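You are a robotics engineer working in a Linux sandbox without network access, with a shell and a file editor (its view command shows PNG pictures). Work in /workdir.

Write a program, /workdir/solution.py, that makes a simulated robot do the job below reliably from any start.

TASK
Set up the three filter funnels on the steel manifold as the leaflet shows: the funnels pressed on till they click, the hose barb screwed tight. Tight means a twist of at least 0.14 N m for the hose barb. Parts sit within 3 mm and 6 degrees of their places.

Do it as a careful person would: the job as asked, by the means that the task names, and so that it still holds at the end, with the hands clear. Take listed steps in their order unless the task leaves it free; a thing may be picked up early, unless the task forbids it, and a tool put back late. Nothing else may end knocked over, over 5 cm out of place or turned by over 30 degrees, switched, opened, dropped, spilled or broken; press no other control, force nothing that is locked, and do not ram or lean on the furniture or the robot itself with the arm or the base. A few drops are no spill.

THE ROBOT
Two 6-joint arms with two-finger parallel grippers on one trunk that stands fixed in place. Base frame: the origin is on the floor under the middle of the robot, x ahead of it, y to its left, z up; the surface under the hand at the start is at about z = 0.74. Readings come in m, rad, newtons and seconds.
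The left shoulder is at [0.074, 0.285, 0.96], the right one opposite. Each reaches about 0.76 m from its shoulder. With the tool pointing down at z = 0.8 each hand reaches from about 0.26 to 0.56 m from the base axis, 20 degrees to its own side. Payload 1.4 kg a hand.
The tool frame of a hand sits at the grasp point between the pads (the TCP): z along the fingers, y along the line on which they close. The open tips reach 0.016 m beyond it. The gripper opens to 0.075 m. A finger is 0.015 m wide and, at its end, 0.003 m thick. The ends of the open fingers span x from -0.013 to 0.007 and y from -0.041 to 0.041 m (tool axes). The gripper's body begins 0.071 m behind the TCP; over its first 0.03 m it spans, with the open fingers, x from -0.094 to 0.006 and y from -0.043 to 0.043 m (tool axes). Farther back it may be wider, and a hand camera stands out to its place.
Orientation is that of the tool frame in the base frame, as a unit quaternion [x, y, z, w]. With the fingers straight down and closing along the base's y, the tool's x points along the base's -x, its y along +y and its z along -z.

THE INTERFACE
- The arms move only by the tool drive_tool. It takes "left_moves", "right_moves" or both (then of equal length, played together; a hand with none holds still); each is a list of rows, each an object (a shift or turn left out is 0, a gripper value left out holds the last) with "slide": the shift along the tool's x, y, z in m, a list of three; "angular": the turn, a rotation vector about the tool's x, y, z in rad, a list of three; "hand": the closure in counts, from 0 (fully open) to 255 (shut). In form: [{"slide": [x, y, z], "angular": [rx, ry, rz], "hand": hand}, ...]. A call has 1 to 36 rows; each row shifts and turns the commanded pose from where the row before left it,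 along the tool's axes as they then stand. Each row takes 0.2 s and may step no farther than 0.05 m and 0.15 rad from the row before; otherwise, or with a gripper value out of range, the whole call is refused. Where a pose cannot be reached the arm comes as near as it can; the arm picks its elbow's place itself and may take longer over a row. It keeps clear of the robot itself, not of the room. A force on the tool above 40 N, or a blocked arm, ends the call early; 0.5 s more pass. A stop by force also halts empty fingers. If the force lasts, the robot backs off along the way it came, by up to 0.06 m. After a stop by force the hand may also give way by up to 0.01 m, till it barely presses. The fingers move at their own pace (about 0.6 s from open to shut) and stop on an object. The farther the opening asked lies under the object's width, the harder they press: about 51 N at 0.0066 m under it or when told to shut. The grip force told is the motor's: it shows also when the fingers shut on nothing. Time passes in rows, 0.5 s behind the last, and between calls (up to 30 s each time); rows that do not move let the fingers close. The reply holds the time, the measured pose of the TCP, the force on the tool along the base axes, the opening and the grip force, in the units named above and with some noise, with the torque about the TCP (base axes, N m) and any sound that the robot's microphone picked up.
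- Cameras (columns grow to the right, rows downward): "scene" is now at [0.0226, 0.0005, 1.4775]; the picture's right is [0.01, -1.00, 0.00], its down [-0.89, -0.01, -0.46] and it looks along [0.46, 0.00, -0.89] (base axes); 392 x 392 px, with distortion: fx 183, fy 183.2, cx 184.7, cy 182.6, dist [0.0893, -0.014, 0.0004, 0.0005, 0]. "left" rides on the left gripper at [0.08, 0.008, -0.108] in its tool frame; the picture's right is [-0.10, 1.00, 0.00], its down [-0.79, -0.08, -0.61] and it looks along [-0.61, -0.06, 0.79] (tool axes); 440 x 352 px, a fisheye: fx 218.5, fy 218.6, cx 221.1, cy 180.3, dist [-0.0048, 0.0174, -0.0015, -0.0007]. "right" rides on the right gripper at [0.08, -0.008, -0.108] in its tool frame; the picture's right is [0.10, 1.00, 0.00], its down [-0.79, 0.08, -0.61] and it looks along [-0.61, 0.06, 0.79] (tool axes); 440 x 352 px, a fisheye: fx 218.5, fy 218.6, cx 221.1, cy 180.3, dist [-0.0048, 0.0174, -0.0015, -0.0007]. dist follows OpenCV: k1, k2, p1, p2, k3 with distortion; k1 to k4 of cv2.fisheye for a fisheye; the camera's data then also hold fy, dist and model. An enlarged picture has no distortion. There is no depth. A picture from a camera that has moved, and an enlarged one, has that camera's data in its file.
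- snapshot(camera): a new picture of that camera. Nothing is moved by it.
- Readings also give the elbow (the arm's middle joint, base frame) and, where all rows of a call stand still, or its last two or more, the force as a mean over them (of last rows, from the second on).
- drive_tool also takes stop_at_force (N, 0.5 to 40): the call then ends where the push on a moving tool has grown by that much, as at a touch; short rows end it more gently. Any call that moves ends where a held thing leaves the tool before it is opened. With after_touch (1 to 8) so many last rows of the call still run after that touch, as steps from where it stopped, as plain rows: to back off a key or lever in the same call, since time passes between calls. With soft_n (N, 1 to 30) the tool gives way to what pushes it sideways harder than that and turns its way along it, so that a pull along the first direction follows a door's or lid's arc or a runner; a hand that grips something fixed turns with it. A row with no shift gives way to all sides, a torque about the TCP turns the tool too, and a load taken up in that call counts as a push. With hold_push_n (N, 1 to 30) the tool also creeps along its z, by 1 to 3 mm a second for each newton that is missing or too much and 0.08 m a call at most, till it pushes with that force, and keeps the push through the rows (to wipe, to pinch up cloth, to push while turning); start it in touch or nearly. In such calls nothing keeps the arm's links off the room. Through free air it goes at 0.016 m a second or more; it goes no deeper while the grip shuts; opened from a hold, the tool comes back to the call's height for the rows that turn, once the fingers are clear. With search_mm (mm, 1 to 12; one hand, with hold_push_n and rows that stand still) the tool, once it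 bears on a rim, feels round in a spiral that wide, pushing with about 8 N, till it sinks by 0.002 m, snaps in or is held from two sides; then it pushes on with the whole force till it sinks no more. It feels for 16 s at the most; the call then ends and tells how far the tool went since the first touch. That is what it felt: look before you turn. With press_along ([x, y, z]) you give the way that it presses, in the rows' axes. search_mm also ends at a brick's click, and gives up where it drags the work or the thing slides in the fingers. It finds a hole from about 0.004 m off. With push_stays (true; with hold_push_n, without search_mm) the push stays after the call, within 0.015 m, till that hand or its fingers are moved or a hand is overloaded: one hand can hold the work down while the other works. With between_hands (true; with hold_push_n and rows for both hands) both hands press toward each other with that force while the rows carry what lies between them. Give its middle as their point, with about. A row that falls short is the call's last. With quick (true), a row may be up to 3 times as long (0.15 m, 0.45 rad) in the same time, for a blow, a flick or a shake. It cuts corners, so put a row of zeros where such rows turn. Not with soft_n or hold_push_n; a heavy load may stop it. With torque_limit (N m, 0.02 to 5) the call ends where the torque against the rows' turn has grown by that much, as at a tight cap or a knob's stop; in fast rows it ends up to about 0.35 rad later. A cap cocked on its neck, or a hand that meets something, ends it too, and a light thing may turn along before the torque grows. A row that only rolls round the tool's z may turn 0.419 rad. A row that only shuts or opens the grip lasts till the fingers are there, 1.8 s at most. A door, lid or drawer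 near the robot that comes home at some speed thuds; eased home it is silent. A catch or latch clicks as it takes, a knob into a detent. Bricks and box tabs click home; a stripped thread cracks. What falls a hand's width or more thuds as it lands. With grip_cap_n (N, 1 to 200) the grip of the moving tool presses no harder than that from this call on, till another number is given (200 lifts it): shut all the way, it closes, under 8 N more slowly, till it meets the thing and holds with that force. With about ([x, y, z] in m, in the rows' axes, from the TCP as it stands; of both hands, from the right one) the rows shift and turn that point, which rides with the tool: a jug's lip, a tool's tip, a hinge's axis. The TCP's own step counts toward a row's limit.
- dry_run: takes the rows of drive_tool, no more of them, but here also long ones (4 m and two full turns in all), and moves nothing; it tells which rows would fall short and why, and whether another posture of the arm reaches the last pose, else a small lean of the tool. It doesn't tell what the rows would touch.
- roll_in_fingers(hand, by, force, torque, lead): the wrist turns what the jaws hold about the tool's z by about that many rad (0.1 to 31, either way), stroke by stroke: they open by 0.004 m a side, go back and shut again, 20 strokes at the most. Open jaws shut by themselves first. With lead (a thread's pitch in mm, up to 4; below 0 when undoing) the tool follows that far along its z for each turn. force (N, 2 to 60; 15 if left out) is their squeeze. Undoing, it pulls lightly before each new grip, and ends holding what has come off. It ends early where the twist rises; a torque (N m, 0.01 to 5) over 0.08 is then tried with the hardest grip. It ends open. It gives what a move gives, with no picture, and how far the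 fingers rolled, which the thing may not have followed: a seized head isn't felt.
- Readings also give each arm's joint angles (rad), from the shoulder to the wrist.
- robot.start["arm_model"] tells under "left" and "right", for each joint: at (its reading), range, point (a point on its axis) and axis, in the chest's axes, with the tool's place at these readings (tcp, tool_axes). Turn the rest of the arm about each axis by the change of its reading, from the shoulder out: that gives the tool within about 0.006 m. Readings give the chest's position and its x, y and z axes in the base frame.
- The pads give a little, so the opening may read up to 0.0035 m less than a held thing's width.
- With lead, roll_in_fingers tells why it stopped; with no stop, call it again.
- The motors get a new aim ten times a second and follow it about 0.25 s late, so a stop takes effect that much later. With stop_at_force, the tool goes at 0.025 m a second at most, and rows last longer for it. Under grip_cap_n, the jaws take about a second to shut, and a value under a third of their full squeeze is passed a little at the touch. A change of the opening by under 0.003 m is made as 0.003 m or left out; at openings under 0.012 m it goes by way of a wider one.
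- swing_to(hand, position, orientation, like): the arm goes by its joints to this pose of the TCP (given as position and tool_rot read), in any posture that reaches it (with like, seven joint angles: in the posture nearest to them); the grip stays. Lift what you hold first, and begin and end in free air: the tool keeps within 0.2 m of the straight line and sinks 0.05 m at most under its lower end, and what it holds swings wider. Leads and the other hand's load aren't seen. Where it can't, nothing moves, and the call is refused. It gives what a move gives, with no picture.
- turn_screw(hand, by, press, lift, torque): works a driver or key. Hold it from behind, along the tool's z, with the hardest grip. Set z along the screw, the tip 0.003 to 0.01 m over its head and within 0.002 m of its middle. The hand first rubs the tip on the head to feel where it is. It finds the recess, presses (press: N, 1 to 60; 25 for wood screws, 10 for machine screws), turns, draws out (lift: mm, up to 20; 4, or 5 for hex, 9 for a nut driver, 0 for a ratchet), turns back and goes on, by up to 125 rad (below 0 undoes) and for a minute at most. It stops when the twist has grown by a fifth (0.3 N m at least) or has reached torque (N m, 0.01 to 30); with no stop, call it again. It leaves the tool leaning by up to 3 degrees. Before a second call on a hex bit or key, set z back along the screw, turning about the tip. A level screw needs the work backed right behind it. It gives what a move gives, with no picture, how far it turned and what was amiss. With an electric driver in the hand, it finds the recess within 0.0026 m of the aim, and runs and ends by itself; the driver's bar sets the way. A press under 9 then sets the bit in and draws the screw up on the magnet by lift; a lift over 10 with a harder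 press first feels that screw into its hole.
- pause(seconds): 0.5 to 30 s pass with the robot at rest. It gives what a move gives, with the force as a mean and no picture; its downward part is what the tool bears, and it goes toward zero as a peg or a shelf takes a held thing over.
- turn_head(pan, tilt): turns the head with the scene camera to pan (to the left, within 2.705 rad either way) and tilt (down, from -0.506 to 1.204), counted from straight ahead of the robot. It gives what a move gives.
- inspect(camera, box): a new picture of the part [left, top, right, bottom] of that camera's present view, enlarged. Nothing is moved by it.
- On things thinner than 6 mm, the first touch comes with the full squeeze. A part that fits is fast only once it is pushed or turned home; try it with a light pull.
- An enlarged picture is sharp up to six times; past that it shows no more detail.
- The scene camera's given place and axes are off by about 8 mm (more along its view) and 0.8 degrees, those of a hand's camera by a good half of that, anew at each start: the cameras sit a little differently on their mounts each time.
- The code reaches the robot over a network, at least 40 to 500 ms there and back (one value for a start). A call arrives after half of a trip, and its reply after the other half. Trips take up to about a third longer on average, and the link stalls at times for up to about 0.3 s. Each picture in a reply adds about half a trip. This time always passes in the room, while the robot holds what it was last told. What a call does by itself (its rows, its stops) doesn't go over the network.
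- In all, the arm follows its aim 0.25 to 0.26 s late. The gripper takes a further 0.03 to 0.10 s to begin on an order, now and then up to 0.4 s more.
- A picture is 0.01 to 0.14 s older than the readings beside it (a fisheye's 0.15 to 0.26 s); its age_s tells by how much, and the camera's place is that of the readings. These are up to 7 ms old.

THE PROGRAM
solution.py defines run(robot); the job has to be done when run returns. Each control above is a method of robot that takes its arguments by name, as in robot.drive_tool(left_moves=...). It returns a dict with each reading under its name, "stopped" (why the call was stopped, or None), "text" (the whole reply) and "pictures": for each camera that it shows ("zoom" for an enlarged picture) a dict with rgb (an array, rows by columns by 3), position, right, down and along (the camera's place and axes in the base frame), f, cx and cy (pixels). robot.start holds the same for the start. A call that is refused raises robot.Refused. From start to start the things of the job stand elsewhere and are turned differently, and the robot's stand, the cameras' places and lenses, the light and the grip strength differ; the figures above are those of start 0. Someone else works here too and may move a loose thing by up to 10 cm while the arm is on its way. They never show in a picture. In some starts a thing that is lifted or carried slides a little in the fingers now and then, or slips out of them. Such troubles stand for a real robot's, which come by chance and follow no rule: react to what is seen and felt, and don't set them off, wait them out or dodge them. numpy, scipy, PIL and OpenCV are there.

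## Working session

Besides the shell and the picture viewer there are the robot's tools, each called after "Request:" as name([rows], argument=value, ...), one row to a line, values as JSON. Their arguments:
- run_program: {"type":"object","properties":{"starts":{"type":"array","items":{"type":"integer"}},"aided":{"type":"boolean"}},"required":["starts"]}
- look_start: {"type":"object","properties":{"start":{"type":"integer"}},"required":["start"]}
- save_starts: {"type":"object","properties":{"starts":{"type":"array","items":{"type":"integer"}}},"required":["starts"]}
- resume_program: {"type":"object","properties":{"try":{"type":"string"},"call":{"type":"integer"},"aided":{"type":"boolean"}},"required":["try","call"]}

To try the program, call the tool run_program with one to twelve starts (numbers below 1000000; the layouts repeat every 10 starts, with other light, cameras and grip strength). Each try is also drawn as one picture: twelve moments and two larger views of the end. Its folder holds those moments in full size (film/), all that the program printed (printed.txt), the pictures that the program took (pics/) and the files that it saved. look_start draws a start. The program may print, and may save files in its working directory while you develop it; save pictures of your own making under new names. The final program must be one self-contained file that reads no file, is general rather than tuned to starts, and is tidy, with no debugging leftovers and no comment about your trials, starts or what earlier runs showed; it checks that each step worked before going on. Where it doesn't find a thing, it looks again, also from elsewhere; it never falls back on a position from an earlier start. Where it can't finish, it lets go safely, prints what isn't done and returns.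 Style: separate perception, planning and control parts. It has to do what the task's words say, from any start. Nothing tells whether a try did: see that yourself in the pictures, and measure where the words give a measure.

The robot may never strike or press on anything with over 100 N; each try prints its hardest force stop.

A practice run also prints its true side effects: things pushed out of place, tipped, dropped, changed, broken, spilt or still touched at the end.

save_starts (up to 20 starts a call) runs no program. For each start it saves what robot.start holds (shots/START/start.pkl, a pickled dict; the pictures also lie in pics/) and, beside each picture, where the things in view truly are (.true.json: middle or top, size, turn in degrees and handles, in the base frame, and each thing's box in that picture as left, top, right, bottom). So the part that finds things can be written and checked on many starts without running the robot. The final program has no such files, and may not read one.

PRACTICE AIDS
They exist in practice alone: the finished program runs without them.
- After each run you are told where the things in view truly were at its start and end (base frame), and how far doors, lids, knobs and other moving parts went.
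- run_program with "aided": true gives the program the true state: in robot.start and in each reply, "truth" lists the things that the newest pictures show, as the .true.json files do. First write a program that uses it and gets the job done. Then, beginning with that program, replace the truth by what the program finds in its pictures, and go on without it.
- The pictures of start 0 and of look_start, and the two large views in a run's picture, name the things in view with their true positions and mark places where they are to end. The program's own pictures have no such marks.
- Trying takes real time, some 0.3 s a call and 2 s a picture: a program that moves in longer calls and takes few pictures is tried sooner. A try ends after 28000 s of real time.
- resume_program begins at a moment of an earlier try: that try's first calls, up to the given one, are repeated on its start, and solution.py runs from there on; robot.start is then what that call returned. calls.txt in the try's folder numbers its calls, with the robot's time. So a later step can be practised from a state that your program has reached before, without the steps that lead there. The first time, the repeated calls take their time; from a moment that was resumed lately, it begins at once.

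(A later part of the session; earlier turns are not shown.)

```bash
cd /workdir; cat /tmp/bash_jobs.1000/24950f331e69/stdout | head -50; ls; wc -l src/*.py; cat dev/tr.sh; ls runs | tail -15
```

```text
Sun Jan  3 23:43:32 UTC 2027
036_start131  1 the filter support lies otherwise than it seemed.; 1 SLIP; 1 the hose barb lies otherwise than it seemed.; 1 SLIP;
036_start132 
036_start138 
036_start147 
036_start131  Bs0 Bs0 Bs0 Sp0 Sp0 Sp0 Fn0 Fn0 Fn1 Ld0 Ld0 Ld0 Br2
036_start132  Bs0 Bs0 Bs0 Sp0 Sp0 Sp0 Fn2 Fn0 Fn0 Ld1 Ld0 Ld0 Br0
036_start138  Bs0 Bs0 Bs0 Sp1 Sp0 Sp0 Fn0 Fn0 Fn0 Ld0 Ld0 Ld0 Br2
036_start147  Bs0 Bs0 Bs0 Sp0 Sp0 Sp0 Fn0 Fn0 Fn0 Ld0 Ld0 Ld0 Br1
build.py
dev
mont.py
pics
runs
shots
solution.py
src
start0
tmp
   250 src/a_geom.py
   235 src/b_models.py
   367 src/d_pic.py
   274 src/e_world.py
   109 src/e_zeyes.py
   312 src/f_plan.py
   120 src/g_ctrl.py
   403 src/h_job.py
  2070 total
#!/bin/bash
for d in runs/$1*; do echo "${d:5} $(grep -oE 'Trying again.*|Going on.*|Not done.*' $d/printed.txt | sed -E 's/Trying again: //; s/the (right|left) arm stopped short: //; s/stopped in row.*left the tool.*/SLIP/' | cut -c1-80 | uniq -c | tr -s ' ' | tr '\n' ';')"; done
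034_start135
034_start137
035_start0
036_start131
036_start132
036_start138
036_start147
037_start140
037_start143
037_start144
037_start145
037_start146
037_start149
037_start155
037_start157
```

```bash
cd /workdir && cat src/h_job.py
```

```text
class Skills:
    """The single moves of the job. Each checks its outcome and raises Stuck if that is wrong."""

    GRIP_FORCE, SCREWING_FORCE = 30, 45
    TIGHT = 0.18   # N m beyond the joints' friction, with a reserve over the 0.14 that is asked for
    # Where a hand is calibrated: its place over the board, its yaw and its pitch.
    LOOKOUTS = ((-0.08, 0.2, 0.2, -25, 10), (-0.02, 0.06, 0.17, -70, -15), (-0.03, 0.12, 0.17, 30, 0))

    def __init__(self, robot):
        self.world = world = World(robot.start)
        self.eyes, self.planner = Eyes(robot, world), Planner(world)
        self.hands = {side: Hand(robot, world, side) for side in SIDES}

    def travel(self, hand, pose, opening=None):
        """Takes a hand to a pose in free air, with the other one out of the way. Tells whether its view fits."""
        for other in self.hands.values():
            if other is not hand:
                self.park(other)
        hand.move(self.way_to(hand, hand.tool.joints(pose), opening), opening=opening)
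        return self.eyes.glance(hand.side)

    def way_to(self, hand, posture, opening=None):
        if hand.adrift:
            hand.realign()
        if self.world.board.state == "lost":
            return [posture]
        return self.planner.path(hand.side, hand.arm.within(posture), max(hand.tool.width, opening or 0), hand.part)

    def arrive(self, hand, pose, opening=None):
        self.travel(hand, pose, opening)
        if self.world.manifold.state == "lost":
            raise Stuck("the manifold is no longer where it was")

    def look_at(self, point):
        """Brings a hand's camera over a point. Returns the camera's name, or None if neither gets there."""
        side, pose = self.planner.viewpoint(point)
        if side:
            self.arrive(self.hands[side], pose, FULL_OPENING)
        return side

    def park(self, hand):
        if not hand.parked():
            hand.move(self.way_to(hand, hand.aside), rest=0)

    def park_both(self):
        for hand in self.hands.values():
            self.park(hand)

    def calibrate(self, hand):
        """Learns where a hand truly is from views of its fingers and of the board."""
        sign, views, fingers = SIDES[hand.side], 0, False
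        for x, y, z, yaw, pitch in self.LOOKOUTS:
            spot = np.minimum(carry(self.world.board.pose, [x, y * sign, z]), [0.44, 1, 1])
            pose = frame(spot) @ spin(2, yaw * sign * DEG) @ spin(1, np.pi + pitch * DEG)
            views += self.travel(hand, pose, FULL_OPENING)
            if not fingers:
                picture = self.eyes.shoot(hand.side, carry(hand.tool.pose, [0.05 * EY, -0.05 * EY]))
                fingers = self.eyes.track(hand.side, picture, [hand.tool])
        if views < 2 or not fingers:
            raise Stuck(f"the {hand.side} camera doesn't show the board and the fingers")
        hand.calibrated = True

    def pick(self, hand, part, grip):
        """Looks at a loose part from close by, takes it and lifts it."""
        side, planner = hand.side, self.planner
        pose, opening = planner.hold(side, part, part.pose, grip.local, grip.width)
        self.arrive(hand, planner.standoff(side, pose, FULL_OPENING, part), FULL_OPENING)
        expected = part.pose
        if not self.eyes.examine(side, part):
            raise Stuck(f"the {part.kind.name} is no longer where it was")
        if not part.near(expected, 0.015, 15 * DEG):
            raise Stuck(f"the {part.kind.name} lies otherwise than it seemed")
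        pose = min(part.pose @ spin(2, np.arange(360) * DEG) @ inv(grip.local), key=lambda T: norm((T - pose)[:3, :3]))
        hand.hover(pose, opening=opening)
        if norm((hand.tool.pose - pose)[:3, 3]) > 5 * MM:
            raise Stuck(f"something is in the way of the fingers at the {part.kind.name}")
        self.grasp(hand, part, grip, self.GRIP_FORCE)
        self.lift(hand)

    def lift(self, hand):
        hand.move([hand.tool.joints(shifted(hand.tool.pose, 0.035 * UP))], 0.5, rest=0)

    def grasp(self, hand, part, grip, force):
        """Shuts the fingers on a part, which comes to lie midway between them."""
        hand.shut(force)
        if not hand.spans(grip):
            raise Stuck(f"the fingers didn't close on the {part.kind.name}")
        local = inv(hand.tool.pose) @ part.pose
        local = turned(local, swing(local[:3, 2], local[:3, 2] * (1, 0, 1)), np.zeros(3))
        local[1, 3] = 0
        local[:3, :3] = rot(swing(grip.local[:3, 2], local[:3, 2])) @ grip.local[:3, :3]
        part.put(hand.tool.pose @ local, doubt(1.5, 2), hand.tool)
        part.state, hand.part, hand.grip = "held", part, grip

    def release(self, hand, opening, part=None):
        """Lets go of the part between the fingers and backs away from it."""
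        if hand.part:
            part.put(part.pose, doubt(1, 1.5))
            part.state, hand.part = "loose", None
        hand.open(opening)
        hand.move([hand.tool.joints(self.planner.standoff(hand.side, hand.tool.pose, opening, part))], 0.4)

    def put_down(self, hand, stage):
        """Sets the held part down on the board."""
        part = hand.part
        pose, opening = self.planner.hold(hand.side, part, stage, hand.grip.local, hand.grip.width)
        stage = pose @ hand.grip.local
        self.travel(hand, shifted(pose, 0.03 * UP))
        self.eyes.watch(hand.side, part)
        lowest = [carry(T, part.shape.skin)[:, 2].min() for T in (stage, pose @ part.local)]
        hand.settle(shifted(pose, (lowest[0] - lowest[1]) * UP), 0.15)
        self.release(hand, opening, part)

    def insert(self, hand, place):
        """Brings the held part into its seat, as far as it goes without force. Returns the opening for letting go."""
        world, side, part, grip, kind = self.world, hand.side, hand.part, hand.grip, hand.part.kind
        seat = world.seat(kind, place)
        pose, opening = self.planner.hold(side, part, seat, grip.local, grip.width, kind.push)
        if kind is BARB:
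            pose = self.planner.stroke(side, part, seat, grip.local)[0]
        turn = inv(seat) @ pose @ grip.local

        def above(height):
            return shifted(world.seat(kind, place) @ turn, height * UP) @ inv(part.local)

        def watch():
            if not self.eyes.watch(side, part, place):
                raise Stuck(f"the {kind.name} doesn't show in the fingers")
            if self.planner.freedom(side, hand.tool.joints(above(3.5 * MM))[None], grip.width, part)[0] < 0:
                raise Stuck(f"the {kind.name} has slid too far in the fingers")

        def entered():
            return self.height(part, place) < kind.depth - 2 * MM

        self.arrive(hand, above(0.038))
        watch()
        for radius in (4.5 * MM, 7 * MM, 10 * MM):
            hand.hover(above(kind.depth + 5 * MM))
            watch()
            hand.settle(above(kind.depth - 4.5 * MM), 0.1)
            if not entered():
                hand.rub(above(kind.depth - MM), radius)
            if entered():
                if kind is not BARB:
                    hand.settle(above(0), 0.1)
                if kind is BARB or self.height(part, place) < 4.5 * MM:
                    return opening
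        raise Stuck(f"the {kind.name} doesn't go into its seat")

    def height(self, part, place):
        return (part.pose - self.world.seat(part.kind, place))[2, 3]

    def mount(self, hand, place):
        """Puts the held part in its seat, presses it home, lets go and checks how it sits."""
        world, part, kind = self.world, hand.part, hand.part.kind
        hand.heard = ""
        opening = self.insert(hand, place)
        try:
            self.press_home(hand, place)
        finally:
            if kind is FUNNEL and hand.clicked():
                hand.part = None
                world.set_seated(part, place)
        if kind is FUNNEL and hand.part:
            raise Stuck("the funnel didn't click")
        self.release(hand, opening, part)
        if kind is not FUNNEL:
            if not self.shows_seated(hand.side, part, place):
                raise Stuck(f"the {kind.name} doesn't sit right")
            world.set_seated(part, place)

    def shows_seated(self, camera, part, place):
        return self.eyes.watch(camera, part, place) and self.world.sits(part, place)

    def press_home(self, hand, place):
        """Presses the held part ever harder until it is down or, if it is a funnel, has clicked; then eases off."""
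        part, kind = hand.part, hand.part.kind
        for force in np.arange(3, kind.push + 8, 3.5):
            if hand.clicked() if kind is FUNNEL else self.height(part, place) < 1.5 * MM or force > kind.push:
                break
            hand.press(force)
        for _ in range(int(force / 7)):
            hand.press(0)
        self.world.manifold.loosen(doubt((0.1, 0.1, 0), (0, 0, 0.03)) * force)

    def screw(self, hand, part, grip):
        """Turns the barb, which stands in its port, stroke by stroke until it is tight."""
        world, side, opening = self.world, hand.side, self.planner.STROKE_OPENING
        seat = world.seat(BARB, PORT)
        first, sweep = self.planner.stroke(side, part, seat, grip.local)
        turn, turns = inv(seat) @ first @ grip.local, -np.linspace(0, sweep, 2 + int(sweep / 0.12))
        gap, idle, hard, drift = self.height(part, PORT), [0.04], 0, np.zeros(3)

        def axis():
            return shifted(world.seat(BARB, PORT) @ turn, gap * UP)

        def arc(local):
            """Tool poses round the barb, bent toward where it drew the hand in the strokes before."""
            return shifted(axis() @ spin(2, turns) @ inv(local), np.linspace(0 * drift, drift, len(turns)))

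        if hand.part is None:
            self.arrive(hand, self.planner.standoff(side, axis() @ inv(grip.local), opening, part), opening)
        for turned_by in np.arange(0, 5 * 2 * np.pi, max(sweep, 0.6)):
            if hand.part is None:
                hand.hover(axis() @ inv(grip.local))
                seen, gap = self.eyes.watch(side, part, PORT), self.height(part, PORT)
                if gap > 4 * MM and (not seen or turned_by > 2 * 2 * np.pi):
                    part.state = "loose"
                    raise Stuck("the thread doesn't take the hose barb")
                self.grasp(hand, part, grip, self.SCREWING_FORCE)
            try:
                aims, home = hand.trace(arc(part.local), 2), gap < MM or turned_by > 3.2 * 2 * np.pi
                for some in np.array_split(aims, len(aims) // 2 if home else 1):
                    if hard < 2:
                        hand.drive(some, 1)
                        hard += home and hand.torque() > np.median(idle) + self.TIGHT
                        idle += [] if home else [hand.torque()]
                hand.press(0)
                drift += 0.6 * (level((part.pose - axis())[:3, 3]) - drift)
            finally:
                part.put(axis(), doubt((0.3, 0.3, 0.7), 0.4), world.manifold)
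                part.state, hand.part = "seated", None
                world.manifold.loosen(doubt((0.4, 0.4, 0), (0, 0, 0.1)))
            if hard == 2:
                return self.release(hand, opening, part)
            hand.open(opening)
            hand.drive(hand.trace(arc(grip.local)[::-1]))
        raise Stuck("the hose barb doesn't get tight")


class Job(Skills):
    """Works through the leaflet, and gets over what goes wrong on the way."""

    PATIENCE = 12   # tries without a new part in its place

    def __init__(self, robot):
        super().__init__(robot)
        self.troubles = (Stuck, robot.Refused, np.linalg.LinAlgError)
        self.tight, self.fumbles = False, 0

    def do(self):
        """Tells whether the job got done."""
        tries, most = 0, 0
        while tries < self.PATIENCE:
            try:
                if self.step():
                    return True
            except self.troubles as trouble:
                print(f"Trying again: {trouble}.")
                self.attempt(self.recover)
            seated = sum(part.state == "seated" for part in self.world.parts)
            tries, most = (0, seated) if seated > most else (tries + 1, most)
        return False

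    def attempt(self, action, *args):
        try:
            action(*args)
        except self.troubles as trouble:
            print(f"Going on, though {trouble}.")

    def step(self):
        """Does the next thing that is due. Tells whether all is done."""
        world, planner = self.world, self.planner
        if "lost" in (world.board.state, world.manifold.state):
            self.survey()
        for hand in self.hands.values():
            if not hand.calibrated:
                self.calibrate(hand)
        task = planner.next_task()
        if task:
            self.advance(*task)
        elif not self.tight:
            barb = world.stack(PORT)[0]
            _, side, grip, _ = planner.route([barb], world.seat(BARB, PORT))
            self.screw(self.hands[side], barb, grip)
            self.tight = True
        else:
            self.audit()
            return True
        return False

    def choose(self, kind, place):
        """The next part to take: (part, hand, grip, where to put it down or None for its seat)."""
        world, planner = self.world, self.planner
        early = planner.early_fetch() if kind is BASE else None
        if early:
            early.fetches += 1
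            return planner.route([early], world.seat(early.kind, np.median(early.kind.places)), direct=False)
        parts, seat = [part for part in world.loose() if part.kind is kind], world.seat(kind, place)
        parts = [part for part in parts if norm(level(part.middle - seat[:3, 3])) < 0.03] or parts
        try:
            return planner.route(parts, seat)
        except Stuck:
            for part in parts:
                side = self.look_at(part.middle)
                if side:
                    self.eyes.examine(side, part)
            raise

    def advance(self, kind, place):
        """Takes a part of this kind to a place, or a stage on the way there."""
        hand, stage = next((hand for hand in self.hands.values() if hand.part), None), None
        if hand is None:
            self.search(kind)
            part, side, grip, stage = self.choose(kind, place)
            hand, self.fumbles = self.hands[side], 0
            self.pick(hand, part, grip)
        elif self.fumbles > 1 or hand.part.kind is not kind:
            stage = self.planner.refuge(hand.side, hand.part, hand.grip.width)
        if stage is not None:
            self.put_down(hand, stage)
        elif kind is BARB:
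            self.tight = False
            self.insert(hand, place)
            hand.press(3)
            self.screw(hand, hand.part, hand.grip)
            self.tight = True
        else:
            self.mount(hand, place)

    def survey(self):
        self.park_both()
        self.eyes.survey()
        if "lost" in (self.world.board.state, self.world.manifold.state):
            raise Stuck("the manifold wasn't found")

    def search(self, kind):
        """Looks for all lost parts with the head camera, and for those of one kind also with the hands' cameras."""
        world = self.world

        def missing():
            return [part for part in world.lost() if part.kind is kind]

        if world.lost():
            self.park_both()
            for part in missing():
                self.eyes.survey_seats(part)
            self.survey()
        for spot in sum(world.haunts(), []):
            side = missing() and self.look_at(spot)
            if side:
                world.find_parts(side, [(self.eyes.shoot(side), spot)], 0.125)
        if not any(part.kind is kind for part in world.loose()):
            raise Stuck(f"a {kind.name} wasn't found")

    def recover(self):
        """Gets the hands clear after a trouble, and notes a part that has left the fingers."""
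        self.fumbles += 1
        for hand in [hand for hand in self.hands.values() if not hand.parked()]:
            self.planner.snags[hand.side].append(hand.tool.q)
            if hand.part:
                hand.drive([], 2)
                if hand.spans(hand.grip):
                    self.lift(hand)
                    continue
                hand.part.put(hand.part.pose, doubt(1, 1))
                hand.part.state, hand.part = "lost", None
            self.release(hand, min(max(hand.tool.width + 0.008, 0.03), FULL_OPENING))

    def audit(self):
        """Looks at the top of each stack once more: with the head camera and, in doubt, from close by."""
        world = self.world
        for place in CUPS:
            lid = world.stack(place)[-1]
            self.park_both()
            if self.shows_seated("scene", lid, place):
                continue
            world.set_seated(lid, place)
            side = self.look_at(lid.middle)
            lid.state = "loose"
            if not (side and self.shows_seated(side, lid, place)):
                lid.state = "lost"
                raise Stuck("a lid has come off its funnel")
            world.set_seated(lid, place)

    def let_go(self, hand):
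        """Puts down what a hand still holds: on a free spot or, failing that, right under it."""
        try:
            self.put_down(hand, self.planner.refuge(hand.side, hand.part, hand.grip.width))
        except self.troubles:
            self.recover()
        if hand.part:
            self.attempt(hand.move, [self.planner.lowest(hand.side, hand.part)], 0.3)
            self.release(hand, min(hand.grip.width + 0.01, FULL_OPENING), hand.part)

    def finish(self, done):
        """Empties the hands, takes them away and tells how far the job has got."""
        for hand in self.hands.values():
            if hand.part:
                self.attempt(self.let_go, hand)
        for hand in 2 * list(self.hands.values()):
            self.attempt(self.park, hand)
        unfitted = Counter(part.kind.name for part in self.world.parts if part.state != "seated")
        left = [f"{count} x {name} fitted" for name, count in unfitted.items()]
        left += ["hose barb screwed tight"] * (not self.tight) + ["last check of the lids"] * (not done)
        print(f"Not done: {', '.join(left)}." if left else "The three funnels are set up and the hose barb is tight.")


def run(robot):
    job = Job(robot)
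    job.finish(job.do())
```

```bash
cd /workdir && cat src/g_ctrl.py src/e_zeyes.py; cat build.py
```

```text
# ----------------------------------------------------------------------------
# Control
# ----------------------------------------------------------------------------
class Hand:
    """Drives one arm. Its joints are soft and stick, so they stay somewhat behind their aim."""

    ROWS, ROW_SHIFT, ROW_TURN = 36, 0.045, 0.14
    FRICTION = np.array([4, 5.5, 7, 6.5, 8, 8]) * 1e-3   # how far a moving joint trails its aim
    SHAKE = np.outer([2.8, -2.4, 2, -1.6, 1.3, -1, 0.7, -0.4, 0], FRICTION * (1, 1, 1, -1, 1, 1))

    def __init__(self, robot, world, side):
        self.robot, self.side, self.tool = robot, side, world.tools[side]
        self.arm, self.aim, self.adrift = self.tool.arm, self.tool.q, False
        self.part, self.grip, self.reply, self.heard, self.calibrated = None, None, robot.start, "", False
        sign = SIDES[side]
        self.aside = self.arm.joints(frame([0.16, 0.56 * sign, 0.97]) @ spin(2, 69 * DEG * sign) @ spin(1, np.pi))

    def drive(self, aims, rest=0, opening=None, **options):
        """Sends joint aims, one a row, and then rests for some rows."""
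        aims = np.vstack([self.aim, *aims])
        poses = self.arm.pose(aims)
        steps = [untwist(inv(a) @ b) for a, b in zip(poses, poses[1:])] + [np.zeros(6)] * rest
        rows = [{"slide": step[:3].tolist(), "angular": step[3:].tolist()} for step in steps]
        if opening is not None:
            rows[0]["hand"] = int(round(255 * (1 - min(opening / FULL_OPENING, 1))))
        for first in range(0, len(rows), self.ROWS):
            options[self.side + "_moves"] = rows[first:first + self.ROWS]
            reply = self.reply = self.robot.drive_tool(**options)
            self.tool.follow(self.arm.joints(told_pose(reply, self.side)))
            self.tool.width = reply[self.side + "_width"]
            self.heard += str(reply.get("heard", ""))
            for reason in [reply["stopped"]] + [line for line in reply["text"].splitlines() if "out of reach" in line]:
                if reason:
                    self.aim, self.adrift = self.tool.q, True
                    raise Stuck(f"the {self.side} arm stopped short: {reason}")
        self.aim = aims[-1]

    def glide(self, start, end, pace=1.0):
        """Aims from one posture to another that begin and end gently."""
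        poses = self.arm.pose(np.linspace(start, end, 9))
        steps = np.array([untwist(inv(a) @ b) for a, b in zip(poses, poses[1:])])
        shift, turn = norm(steps.reshape(-1, 2, 3), axis=2).max(0)
        rows = len(steps) * max(shift / self.ROW_SHIFT, turn / self.ROW_TURN)
        shares = np.cumsum([0.5] + [1] * int(rows / pace + 0.2) + [0.4])
        return list(start + np.outer(shares / shares[-1], end - start))

    def move(self, corners, pace=1.0, rest=1, **options):
        """Aims at one posture after another in free air."""
        aims = [self.aim]
        for corner in corners:
            if abs(corner - aims[-1]).max() > 0.025 or corner is corners[-1]:
                aims += self.glide(aims[-1], self.arm.within(corner), pace)
        self.drive(aims[1:], rest, **options)

    def lean(self, q, force=0.0):
        """The aim at which the hand, in posture q, bears its part and presses it straight down."""
        if self.part is None:
            return q
        return q + self.tool.lean(q, force - self.part.kind.weight, (self.tool.poses(q) @ self.part.local)[:3, 3])

    def settle(self, pose, pace=0.25, **options):
        """Goes to a pose close by and shakes the joints free. Returns by how much they still miss it."""
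        goal = self.arm.within(self.tool.joints(pose))
        aim = self.lean(goal)
        self.drive(self.glide(self.aim, aim, pace) + list(aim + self.SHAKE), 1, **options)
        return self.tool.q - goal

    def hover(self, pose, **options):
        """Settles in free air. What the joints then still miss is learnt as an error of the aim."""
        for _ in range(3):
            miss = self.settle(pose, **options)
            self.aim = self.aim + 0.4 * np.clip(miss, -2 * self.FRICTION, 2 * self.FRICTION)
            if norm((self.tool.pose - pose)[:3, 3]) < 2 * MM:
                break

    def realign(self):
        """Learns the aim anew in free air, after a stop has shifted it."""
        aim = self.arm.within(self.tool.joints(shifted(self.tool.pose, 0.03 * UP)), 0.2)
        self.drive(self.glide(self.aim, aim) + list(aim + self.SHAKE), 2)
        self.aim, self.adrift = self.lean(self.tool.q), False

    def press(self, force):
        """Presses the part straight down from where it is, giving way to all sides. A hard press is a short one."""
        q = self.tool.q
        stiffness = 25 / self.arm.lag(q, self.lean(q, 25))
        peak, lasting = (self.lean(q, min(force, lag * stiffness)) for lag in (Arm.MOST_LAG, Arm.MOST_LASTING_LAG))
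        self.drive(self.glide(self.aim, peak, 0.5) + [peak] * 2 + self.glide(peak, lasting))

    def trace(self, poses, force=0.0):
        """Aims that take the hand through some poses that lie close together."""
        aims = [self.lean(q, force) for q in self.arm.within(self.tool.joints(poses))]
        return self.glide(self.aim, aims[0]) + aims[1:]

    def rub(self, pose, radius):
        """Rubs the part lightly on a rim, in a spiral that closes in on a pose, so that it finds the hole."""
        spiral = [shifted(pose, radius * np.sqrt(1 - k / 26) * heading(k * 50 * DEG)) for k in range(27)]
        self.drive(self.trace(np.array(spiral), 1.5), 1)

    def shut(self, force):
        self.drive([], 2, 0, grip_cap_n=force)

    def open(self, width):
        self.drive([], 2, width)

    def spans(self, grip):
        """Whether the fingers are as far apart as in a grip; the pads give a little."""
        return abs(self.tool.width + MM - grip.width) < 3.5 * MM

    def torque(self):
        """The torque on the hand about the upright through the part that it holds."""
        lever = (self.tool.pose - self.part.pose)[:3, 3]
        return (self.reply[self.side + "_moment"] + np.cross(lever, self.reply[self.side + "_ft_force"]))[2]

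    def parked(self):
        return abs(self.aside - self.tool.q).max() < 0.1

    def clicked(self):
        return "snap" in self.heard or "click" in self.heard


class Eyes:
    """Takes pictures and hands them to the world."""

    MANIFOLD_SLIP, PART_SLIP = doubt((3, 3, 0), (0, 0, 1.2)), doubt(5, 8)

    def __init__(self, robot, world):
        self.robot, self.world = robot, world

    def shoot(self, name, points=None, margin=0.012):
        """An enlarged picture of some points, or a wide one if there are none in view."""
        world, picture = self.world, None
        if points is not None:
            lens, ahead = world.lenses[name], carry(inv(world.cameras[name].pose), points)
            u = lens.project(ahead)
            half = max(np.ptp(u, axis=0).max() / 2 + margin * lens.f[0] / norm(ahead, axis=1).mean(), lens.size[0] / 12)
            box = np.clip((u.min(0) + u.max(0)) / 2 + [[-half], [half]], 0, lens.size).round().astype(int)
            if (box[1] - box[0]).min() > 0.6 * half:
                picture = Picture(self.robot.inspect(camera=name, box=box.ravel().tolist())["pictures"]["zoom"])
        picture = picture or Picture(self.robot.snapshot(camera=name)["pictures"][name])
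        if name in SIDES:
            tool = world.tools[name]
            tool.follow(tool.arm.joints(picture.told @ inv(world.mounts[name])))
        return picture

    def track(self, name, picture, bodies, slip=None, least=0.55):
        """Corrects the world by where a picture shows some bodies. Tells whether it does show them.

        The first of them may have shifted by `slip` or a few times that, if this explains the picture better.
        """
        world = self.world
        fit = world.fit(name, picture, bodies)
        for scale, enough, gain in ((1, 0.85, 0.04), (3.5, 0.62, 0.15)):
            if fit and fit.quality < enough and slip is not None:
                known = world.belief.cov.copy()
                bodies[0].loosen(scale * slip)
                wider = world.fit(name, picture, bodies)
                if wider.quality > max(fit.quality + gain, least):
                    fit = wider
                else:
                    world.belief.cov = known
        if not fit or fit.quality < least:
            return False
        if bodies[0] in world.parts and world.tint(name, picture, bodies[0], bodies[0].pose @ twist(fit.z[:6])) < 0.4:
            return False
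        world.accept(fit)
        return True

    def glance(self, side):
        """Finds where a hand is from all that its camera sees, and notes what is gone. Tells whether all fits."""
        world, picture = self.world, self.shoot(side)
        for part in world.loose():
            part.loosen(doubt((0.7, 0.7, 0.1), 0.7))
        self.track(side, picture, world.assembly() + [world.board] + world.loose())
        for part in world.loose():
            world.review(side, picture, part)
        if not self.track(side, picture, world.assembly(), self.MANIFOLD_SLIP):
            world.review(side, picture, world.manifold)
        return self.track(side, picture, world.assembly() + [world.board] + world.loose())

    def examine(self, side, part):
        """Takes a close look at a loose part, which is lost if it isn't there."""
        world, pose, spot = self.world, part.pose, part.middle
        picture = self.shoot(side, carry(pose, part.shape.skin), 0.018)
        if world.confirm(side, picture, part, [(0, pose)], 0.75) and part.near(pose, 3 * MM, 5 * DEG):
            return True
        others = [(0, other) for tilt in part.kind.rests for other in world.rest_poses(part.kind, tilt, spot, 16)]
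        seen = world.confirm(side, picture, part, [(0.03, pose)] + others)
        if not seen:
            world.blanks.append(spot)
        return seen

    def watch(self, side, part, place=None):
        """Looks at a part, if so asked together with its seat. Tells whether the part was seen."""
        world = self.world
        seats = [] if place is None else [shifted(world.seat(part.kind, place), -0.015 * UP)]
        picture = self.shoot(side, np.vstack([carry(pose, part.shape.skin) for pose in [part.pose] + seats]))
        if seats and not self.track(side, picture, world.assembly(), self.MANIFOLD_SLIP):
            fit = world.fit(side, picture, world.assembly())
            if fit and fit.quality < 0.4:
                world.manifold.state = "lost"
                raise Stuck("the manifold is no longer where it was")
        if part.state != "seated":
            part.loosen(doubt(1.5, 2))
        if part.state == "held":
            world.reorient(side, picture, part)
        # In front of something of its own colour, half of a part's outline may not show.
        return self.track(side, picture, [part], self.PART_SLIP, 0.43)

    def survey(self):
        """Looks over the table with the head camera for what is lost."""
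        world = self.world
        if not world.find_fixtures("scene", self.shoot("scene")):
            return
        for spots in world.haunts():
            tiles = [(self.shoot("scene", [spot], 0.15), spot) for spot in spots if world.lost()]
            for picture, _ in tiles:
                self.track("scene", picture, [world.manifold, world.board])
            world.find_parts("scene", tiles, 0.125)

    def survey_seats(self, part):
        """Looks with the head camera whether a lost part has fallen on one of its seats."""
        world = self.world
        for place in world.vacancies(part.kind):
            if part.state == "lost":
                picture = self.shoot("scene", [world.seat(part.kind, place)[:3, 3]], 0.12)
                self.track("scene", picture, world.assembly())
                world.confirm("scene", picture, part, world.perches(part.kind, place), 0.7)
import glob, sys
text = "".join(open(f).read() for f in sorted(glob.glob('/workdir/src/*.py')))
for f in sys.argv[1:]: text += "\n\n" + open('/workdir/dev/%s.py' % f).read()
open('/workdir/solution.py', 'w').write(text)
compile(text, 'solution.py', 'exec')
```

```bash
cd /workdir && cat src/e_world.py
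```

```text
def surface_samples(kind, eye):
    """Points spread over the side of a part that eye sees, and the colour of each."""
    view = axis_frame(kind.shape.middle, kind.shape.middle - eye)
    steps = np.linspace(-1, 1, 12) * kind.shape.reach
    rays = carry(view, [(x, y, 0) for x in steps for y in steps]) - eye
    depths = np.array([pierce(cylinder, eye, eye + 2 * rays, -1 * MM) for cylinder in kind.shape.cylinders])
    colours = np.array([Picture.COLOURS.index(colour) if colour else -1 for colour in kind.paint])[depths.argmin(0)]
    hit = (depths.min(0) < 1) & (colours >= 0)
    return eye + 2 * rays[hit] * depths.min(0)[hit, None], colours[hit]


def resting(shape, tilt, yaw, spot):
    """The pose of a shape that lies with its middle over a spot on the floor."""
    T = spin(2, yaw) @ spin(1, tilt)
    return shifted(T, spot - level(carry(T, shape.middle)) - carry(T, shape.skin)[:, 2].min() * UP)


class Overhead(Picture):
    """The part of a picture round a spot, redrawn as if the camera looked straight down."""

    def __init__(self, picture, camera, spot, radius, pixel):
        self.camera, self.spot, self.pixel = frame(camera[:3, 3], np.diag([1, -1, -1])), spot, pixel
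        half = int(radius / pixel)
        steps = np.arange(-half, half + 1) * pixel
        plane = carry(inv(camera), spot + steps[:, None] * EX - steps[:, None, None] * EY)
        rgb = cv2.remap(picture.rgb, picture.project(plane).astype(np.float32), None, cv2.INTER_LINEAR,
                        borderMode=cv2.BORDER_REPLICATE)
        x, y, height = carry(inv(self.camera), spot) / pixel
        super().__init__(dict(rgb=rgb, f=height, cx=half - x, cy=half - y, position=camera[:3, 3],
                              right=EX, down=-EY, along=-UP))
        valid = picture.shows(picture.project(plane[::2, ::2])) & (plane[::2, ::2, 2] > 0)
        self.edges, self.tints = self.edge_maps(2) * valid, self.colour_maps()[:, ::2, ::2] * valid

    def likeness(self, shape, pose, reach, kind=None):
        """How well a shape fits here, for each shift of its pose by up to `reach` cells."""
        u, normals = Sighting(self, self.camera, shape, pose, spacing=6).project()
        score = slide_template(self.edges, direction_bins(normals), u / 2, reach) / max(len(u), 1)
        if kind:
            points, colours = surface_samples(kind, carry(inv(pose), self.camera[:3, 3]))
            u = self.project(carry(inv(self.camera) @ pose, points))
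            score = (score + 0.1) * (slide_template(self.tints, colours, u / 2, reach) / max(len(u), 1)) ** 2
        return score

    def search(self, shape, poses, radius, count, kind=None):
        """The best few fits, apart from each other, of these poses shifted by up to `radius`."""
        reach = int(radius / self.pixel / 2)
        scores = np.array([self.likeness(shape, pose, reach, kind) for pose in poses])
        best, found = scores.max(0), []
        for _ in range(count):
            row, column = np.unravel_index(best.argmax(), best.shape)
            pose = poses[scores[:, row, column].argmax()]
            scale = 2 * (self.camera[2, 3] - carry(pose, shape.middle)[2]) / self.f[0]
            found.append((best[row, column], shifted(pose, scale * np.array([column - reach, reach - row, 0]))))
            cv2.circle(best, (int(column), int(row)), int(0.7 * shape.reach / self.pixel), 0, -1)
        return found


def told_pose(reply, side):
    return frame(reply[side + "_position"], Rotation.from_quat(reply[side + "_tool_rot"]).as_matrix())


class World:
    """All that is known of the room and the robot, kept up to date from pictures."""

    LEAST_EDGE_POINTS = 14

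    def __init__(self, start):
        self.belief = belief = Belief()
        self.lenses = {name: Picture(data) for name, data in start["pictures"].items()}
        self.cameras = {"scene": Body(belief, self.lenses["scene"].told, doubt((6, 6, 10), 0.7))}
        self.tools, self.mounts = {}, {}
        for side in SIDES:
            arm, told = Arm(start["arm_model"][side], np.array(start["chest position"])), told_pose(start, side)
            self.tools[side] = Tool(belief, arm, told, start[side + "_width"])
            self.mounts[side] = inv(told) @ self.lenses[side].told
            self.cameras[side] = Body(belief, self.mounts[side], doubt((3.5, 3.5, 7), 0.4), self.tools[side])
        self.board, self.manifold = Thing(belief, board_shape()), Thing(belief, manifold_shape())
        self.parts = [Thing(belief, kind.shape, kind) for kind in STEPS for _ in kind.places]
        self.blanks = []   # spots at which a close look didn't show the part that was expected

    def things(self):
        return [thing for thing in [self.manifold, self.board] + self.parts if thing.state != "lost"]

    def lost(self):
        return [thing for thing in [self.manifold, self.board] + self.parts if thing.state == "lost"]

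    def loose(self):
        return [part for part in self.parts if part.state == "loose"]

    def assembly(self):
        """The manifold and the parts that are seated on it."""
        return [self.manifold] + [part for part in self.parts if part.state == "seated"]

    def stack(self, place):
        """The parts that are seated at a place on the manifold, from the bottom up."""
        return [part for part in self.parts if part.state == "seated" and abs(part.local[1, 3] - place) < 0.02]

    def vacancies(self, kind):
        """The places that still lack a part of this kind."""
        return [place for place in kind.places if kind not in [part.kind for part in self.stack(place)]]

    def seat(self, kind, place):
        """The pose of a part that sits on what is under it at a place."""
        pose = self.manifold.pose @ frame([0, place, kind.seat])
        for below in [part for part in self.stack(place) if part.kind.seat < kind.seat][-1:]:
            pose[:2, 3] = carry(below.pose, below.kind.height * UP)[:2]
        return pose

    def set_seated(self, part, place):
        part.put(self.seat(part.kind, place), doubt(0.5, 0.5), self.manifold)
        part.state = "seated"

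    def floor(self, point):
        """The spot on the board or on the table under a point."""
        board = self.board
        on_board = board.state != "lost" and (abs(carry(inv(board.pose), point)) < board.shape.high)[:2].all()
        return level(point) + (TABLE_HEIGHT + BOARD_THICKNESS * on_board) * UP

    def backdrop_distance(self, points):
        """How far points are from the wall and from the room that the leaflet takes up behind the board."""
        x, y, z = np.moveaxis(carry(inv(self.board.pose), points), -1, 0)
        before = (LEAFLET_FOOT - x) * np.cos(LEAFLET_LEAN) + z * np.sin(LEAFLET_LEAN)
        return np.minimum(np.maximum(before, abs(y) - LEAFLET_SIDE), WALL - x)

    def screens(self, name, body):
        """The shapes, with their poses, that may stand between a camera and a body."""
        solids = [(thing.shape, thing.pose) for thing in self.things() if thing not in (body, self.board)]
        for side, tool in self.tools.items():
            if tool is not body:
                solids += tool.solids(whole=side != name)
        eye = self.cameras[name].pose[:3, 3]
        middles = np.array([carry(pose, shape.middle) for shape, pose in solids + [(body.shape, body.pose)]]) - eye
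        reaches = np.array([shape.reach for shape, _ in solids] + [body.shape.reach]) / norm(middles, axis=1)
        spans = np.where(reaches < 1, np.arcsin(np.minimum(reaches, 1)), np.pi)
        apart = np.arccos(np.clip(unit(middles) @ unit(middles[-1]), -1, 1))
        return [solid for solid, near in zip(solids, apart < spans + spans[-1]) if near]

    def sight(self, name, picture, body):
        return Sighting(picture, self.cameras[name].pose, body.shape, body.pose, self.screens(name, body))

    def tint(self, name, picture, part, pose):
        """How well the colours in a picture agree with a part at this pose."""
        camera = self.cameras[name].pose
        points, colours = surface_samples(part.kind, carry(inv(pose), camera[:3, 3]))
        u = picture.project(carry(inv(camera) @ pose, points))
        seen = picture.shows(u) & unscreened(camera[:3, 3], carry(pose, points), self.screens(name, part))
        columns, rows = np.round(u[seen]).astype(int).T
        return picture.colour_maps()[colours[seen], rows, columns].mean() if seen.any() else 1.0

    def fit(self, name, picture, bodies):
        """Fits together those of the bodies that a picture should show; None if there are none."""
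        sightings = {body: self.sight(name, picture, body) for body in bodies}
        sightings = {body: s for body, s in sightings.items() if len(s.points) >= self.LEAST_EDGE_POINTS}
        if not sightings:
            return None
        camera = self.cameras[name].screws()
        B = np.vstack([adjoint(inv(body.pose)) @ (body.screws() - camera) for body in sightings])
        misfit = [doubt(0.15, 0.15 * MM / body.shape.reach / DEG) for body in sightings]
        fit = EdgeFit(list(sightings.values()), B @ self.belief.cov @ B.T + np.diag(np.concatenate(misfit) ** 2))
        fit.B, fit.share = B, np.mean([s.share for s in sightings.values()])
        return fit

    def accept(self, fit):
        self.belief.update(fit.B, fit.spread, fit.z, fit.information)

    def review(self, name, picture, thing):
        """Marks a thing as lost if a picture should show it clearly and doesn't."""
        if norm(thing.middle - self.cameras[name].pose[:3, 3]) < 0.33:
            fit = self.fit(name, picture, [thing])
            if fit and fit.share > 0.6 and fit.quality < 0.38:
                thing.state = "lost"

    def reorient(self, name, picture, part):
        """Finds a held part that has turned far between the pads, if it doesn't show as expected."""
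        tool, local, known = part.parent, part.local, self.belief.cov.copy()

        def quality(turn):
            part.put(tool.pose @ turned(local, turn * DEG * EY, 7 * MM * UP), doubt(3, 4), tool)
            fit = self.fit(name, picture, [part])
            return fit.quality if fit else 0

        unturned = quality(0)
        if unturned > 0.6 or quality(max((-36, -24, -12, 12, 24, 36), key=quality)) < max(unturned + 0.15, 0.6):
            part.local, self.belief.cov = local, known

    def haunts(self):
        """Spots round which to look for lost parts: where they were last, and all over the table."""
        return ([self.floor(part.middle) for part in self.lost() if part.seen],
                list(carry(self.board.pose, [(x, y, 0) for y in (0, -0.22, 0.22, -0.44, 0.44) for x in (0.12, -0.1)])))

    def sits(self, part, place):
        """Whether a part is where it belongs."""
        return part.near(self.seat(part.kind, place), 3 * MM, 5 * DEG)

    def find_fixtures(self, name, picture):
        """Looks for the board, and for the manifold on it, in a wide picture."""
        for thing, radius, pixel, ends in ((self.board, 0.3, 3 * MM, (0,)), (self.manifold, 0.15, 2 * MM, (0, 180))):
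            if thing.state == "lost":
                guess = frame([0.47, 0, TABLE_HEIGHT + BOARD_THICKNESS]) if thing is self.board else self.board.pose
                view = Overhead(picture, self.cameras[name].pose, guess[:3, 3], radius + thing.shape.reach, pixel)
                poses = [guess @ spin(2, (yaw + end) * DEG) for yaw in range(-44, 45, 2) for end in ends]
                score, pose = view.search(thing.shape, poses, radius, 1)[0]
                thing.put(pose, doubt((6, 6, 0.1), (0.03, 0.03, 1.5)))
                fit = self.fit(name, picture, [thing])
                if score < 0.3 or not fit or fit.quality < 0.45:
                    return False
                self.accept(fit)
                thing.state = "fixed"
        return True

    def rest_poses(self, kind, tilt, spot, turns):
        yaws = np.linspace(0, 2 * np.pi, turns if np.sin(tilt) > 0.01 else 1, endpoint=False)
        return [resting(kind.shape, tilt, yaw, self.floor(spot)) for yaw in yaws]

    def perches(self, kind, place):
        """The ways in which a part that fell on its seat may lie there, each with a bonus for being likely."""
        seat = self.seat(kind, place)
        rim = shifted(seat, kind.depth * UP)
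        askew = [turned(shifted(seat, kind.depth / 2 * UP), tilt * DEG * heading(yaw * DEG), rim[:3, 3])
                 for tilt in (12, 28, 44) for yaw in range(0, 360, 45)]
        return [(0.05, seat)] + [(0, pose) for pose in [rim, resting(kind.shape, np.pi, 0, rim[:3, 3])] + askew]

    def find_parts(self, name, tiles, radius):
        """Looks for the lost parts in tiles: pictures, each with the spot round which to look."""
        views = [(picture, Overhead(picture, self.cameras[name].pose, self.floor(spot), radius + 0.05, MM))
                 for picture, spot in tiles]
        for kind in sorted(STEPS, key=lambda kind: -kind.radius):
            lost, guesses = [part for part in self.lost() if part.kind is kind], []
            for picture, view in views if lost else []:
                poses = [pose for tilt in kind.rests for pose in self.rest_poses(kind, tilt, view.spot, 12)]
                guesses += [(score, carry(pose, kind.shape.middle), picture, view)
                            for score, pose in view.search(kind.shape, poses, radius, 4, kind) if score > 0.1]
            for _, spot, picture, view in sorted(guesses, key=lambda guess: -guess[0])[:16]:
                if lost and self.gap(spot[None]) > 0.4 * kind.radius and self.backdrop_distance(spot) > -0.01:
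                    least = 0.75 if any(norm(spot - blank) < 0.015 for blank in self.blanks) else 0.6
                    if self.confirm(name, picture, lost[-1], self.guesses(view, kind, spot), least, 5 * MM):
                        lost.pop()

    def gap(self, points):
        """How near some points come to the things on the table."""
        return min(thing.shape.distance(carry(inv(thing.pose), points)).min()
                   for thing in self.things() if thing is not self.board)

    def guesses(self, view, kind, spot):
        """The ways in which a part may lie at a spot, each with a bonus for being likely."""
        found = []
        for rank, tilt in enumerate(kind.rests):
            poses = self.rest_poses(kind, tilt, spot, 24)
            for k in range(0, len(poses), 12):
                found.append((*view.search(kind.shape, poses[k:k + 12], 0.016, 1, kind)[0], rank))
        best = max(score for score, _, _ in found)
        return [(0.1 * score - 0.07 * rank, pose) for score, pose, rank in found if score > 0.5 * best]

    def confirm(self, name, picture, part, guesses, least=0.6, overlap=np.inf):
        """Tries some poses of a loose part and takes the best. If that isn't convincing, the part is lost."""
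        part.state, before, sigma, fits = "lost", part.pose, doubt((4, 4, 3), 5), []
        for bonus, pose in guesses:
            part.put(pose, sigma)
            fit = self.fit(name, picture, [part])
            if fit:
                fits.append((fit.quality + bonus - 0.005 * fit.surprise, fit, pose))
        if fits:
            _, fit, guess = max(fits, key=lambda fit: fit[0])
            part.put(guess, sigma)
            pose = guess @ twist(fit.z)
            if (fit.share > 0.65 and fit.quality > least and self.tint(name, picture, part, pose) > 0.55
                    and self.gap(carry(pose, part.shape.skin)) > -overlap):
                self.accept(fit)
                part.state, part.seen = "loose", True
                return True
        part.put(before, sigma)
        return False
```

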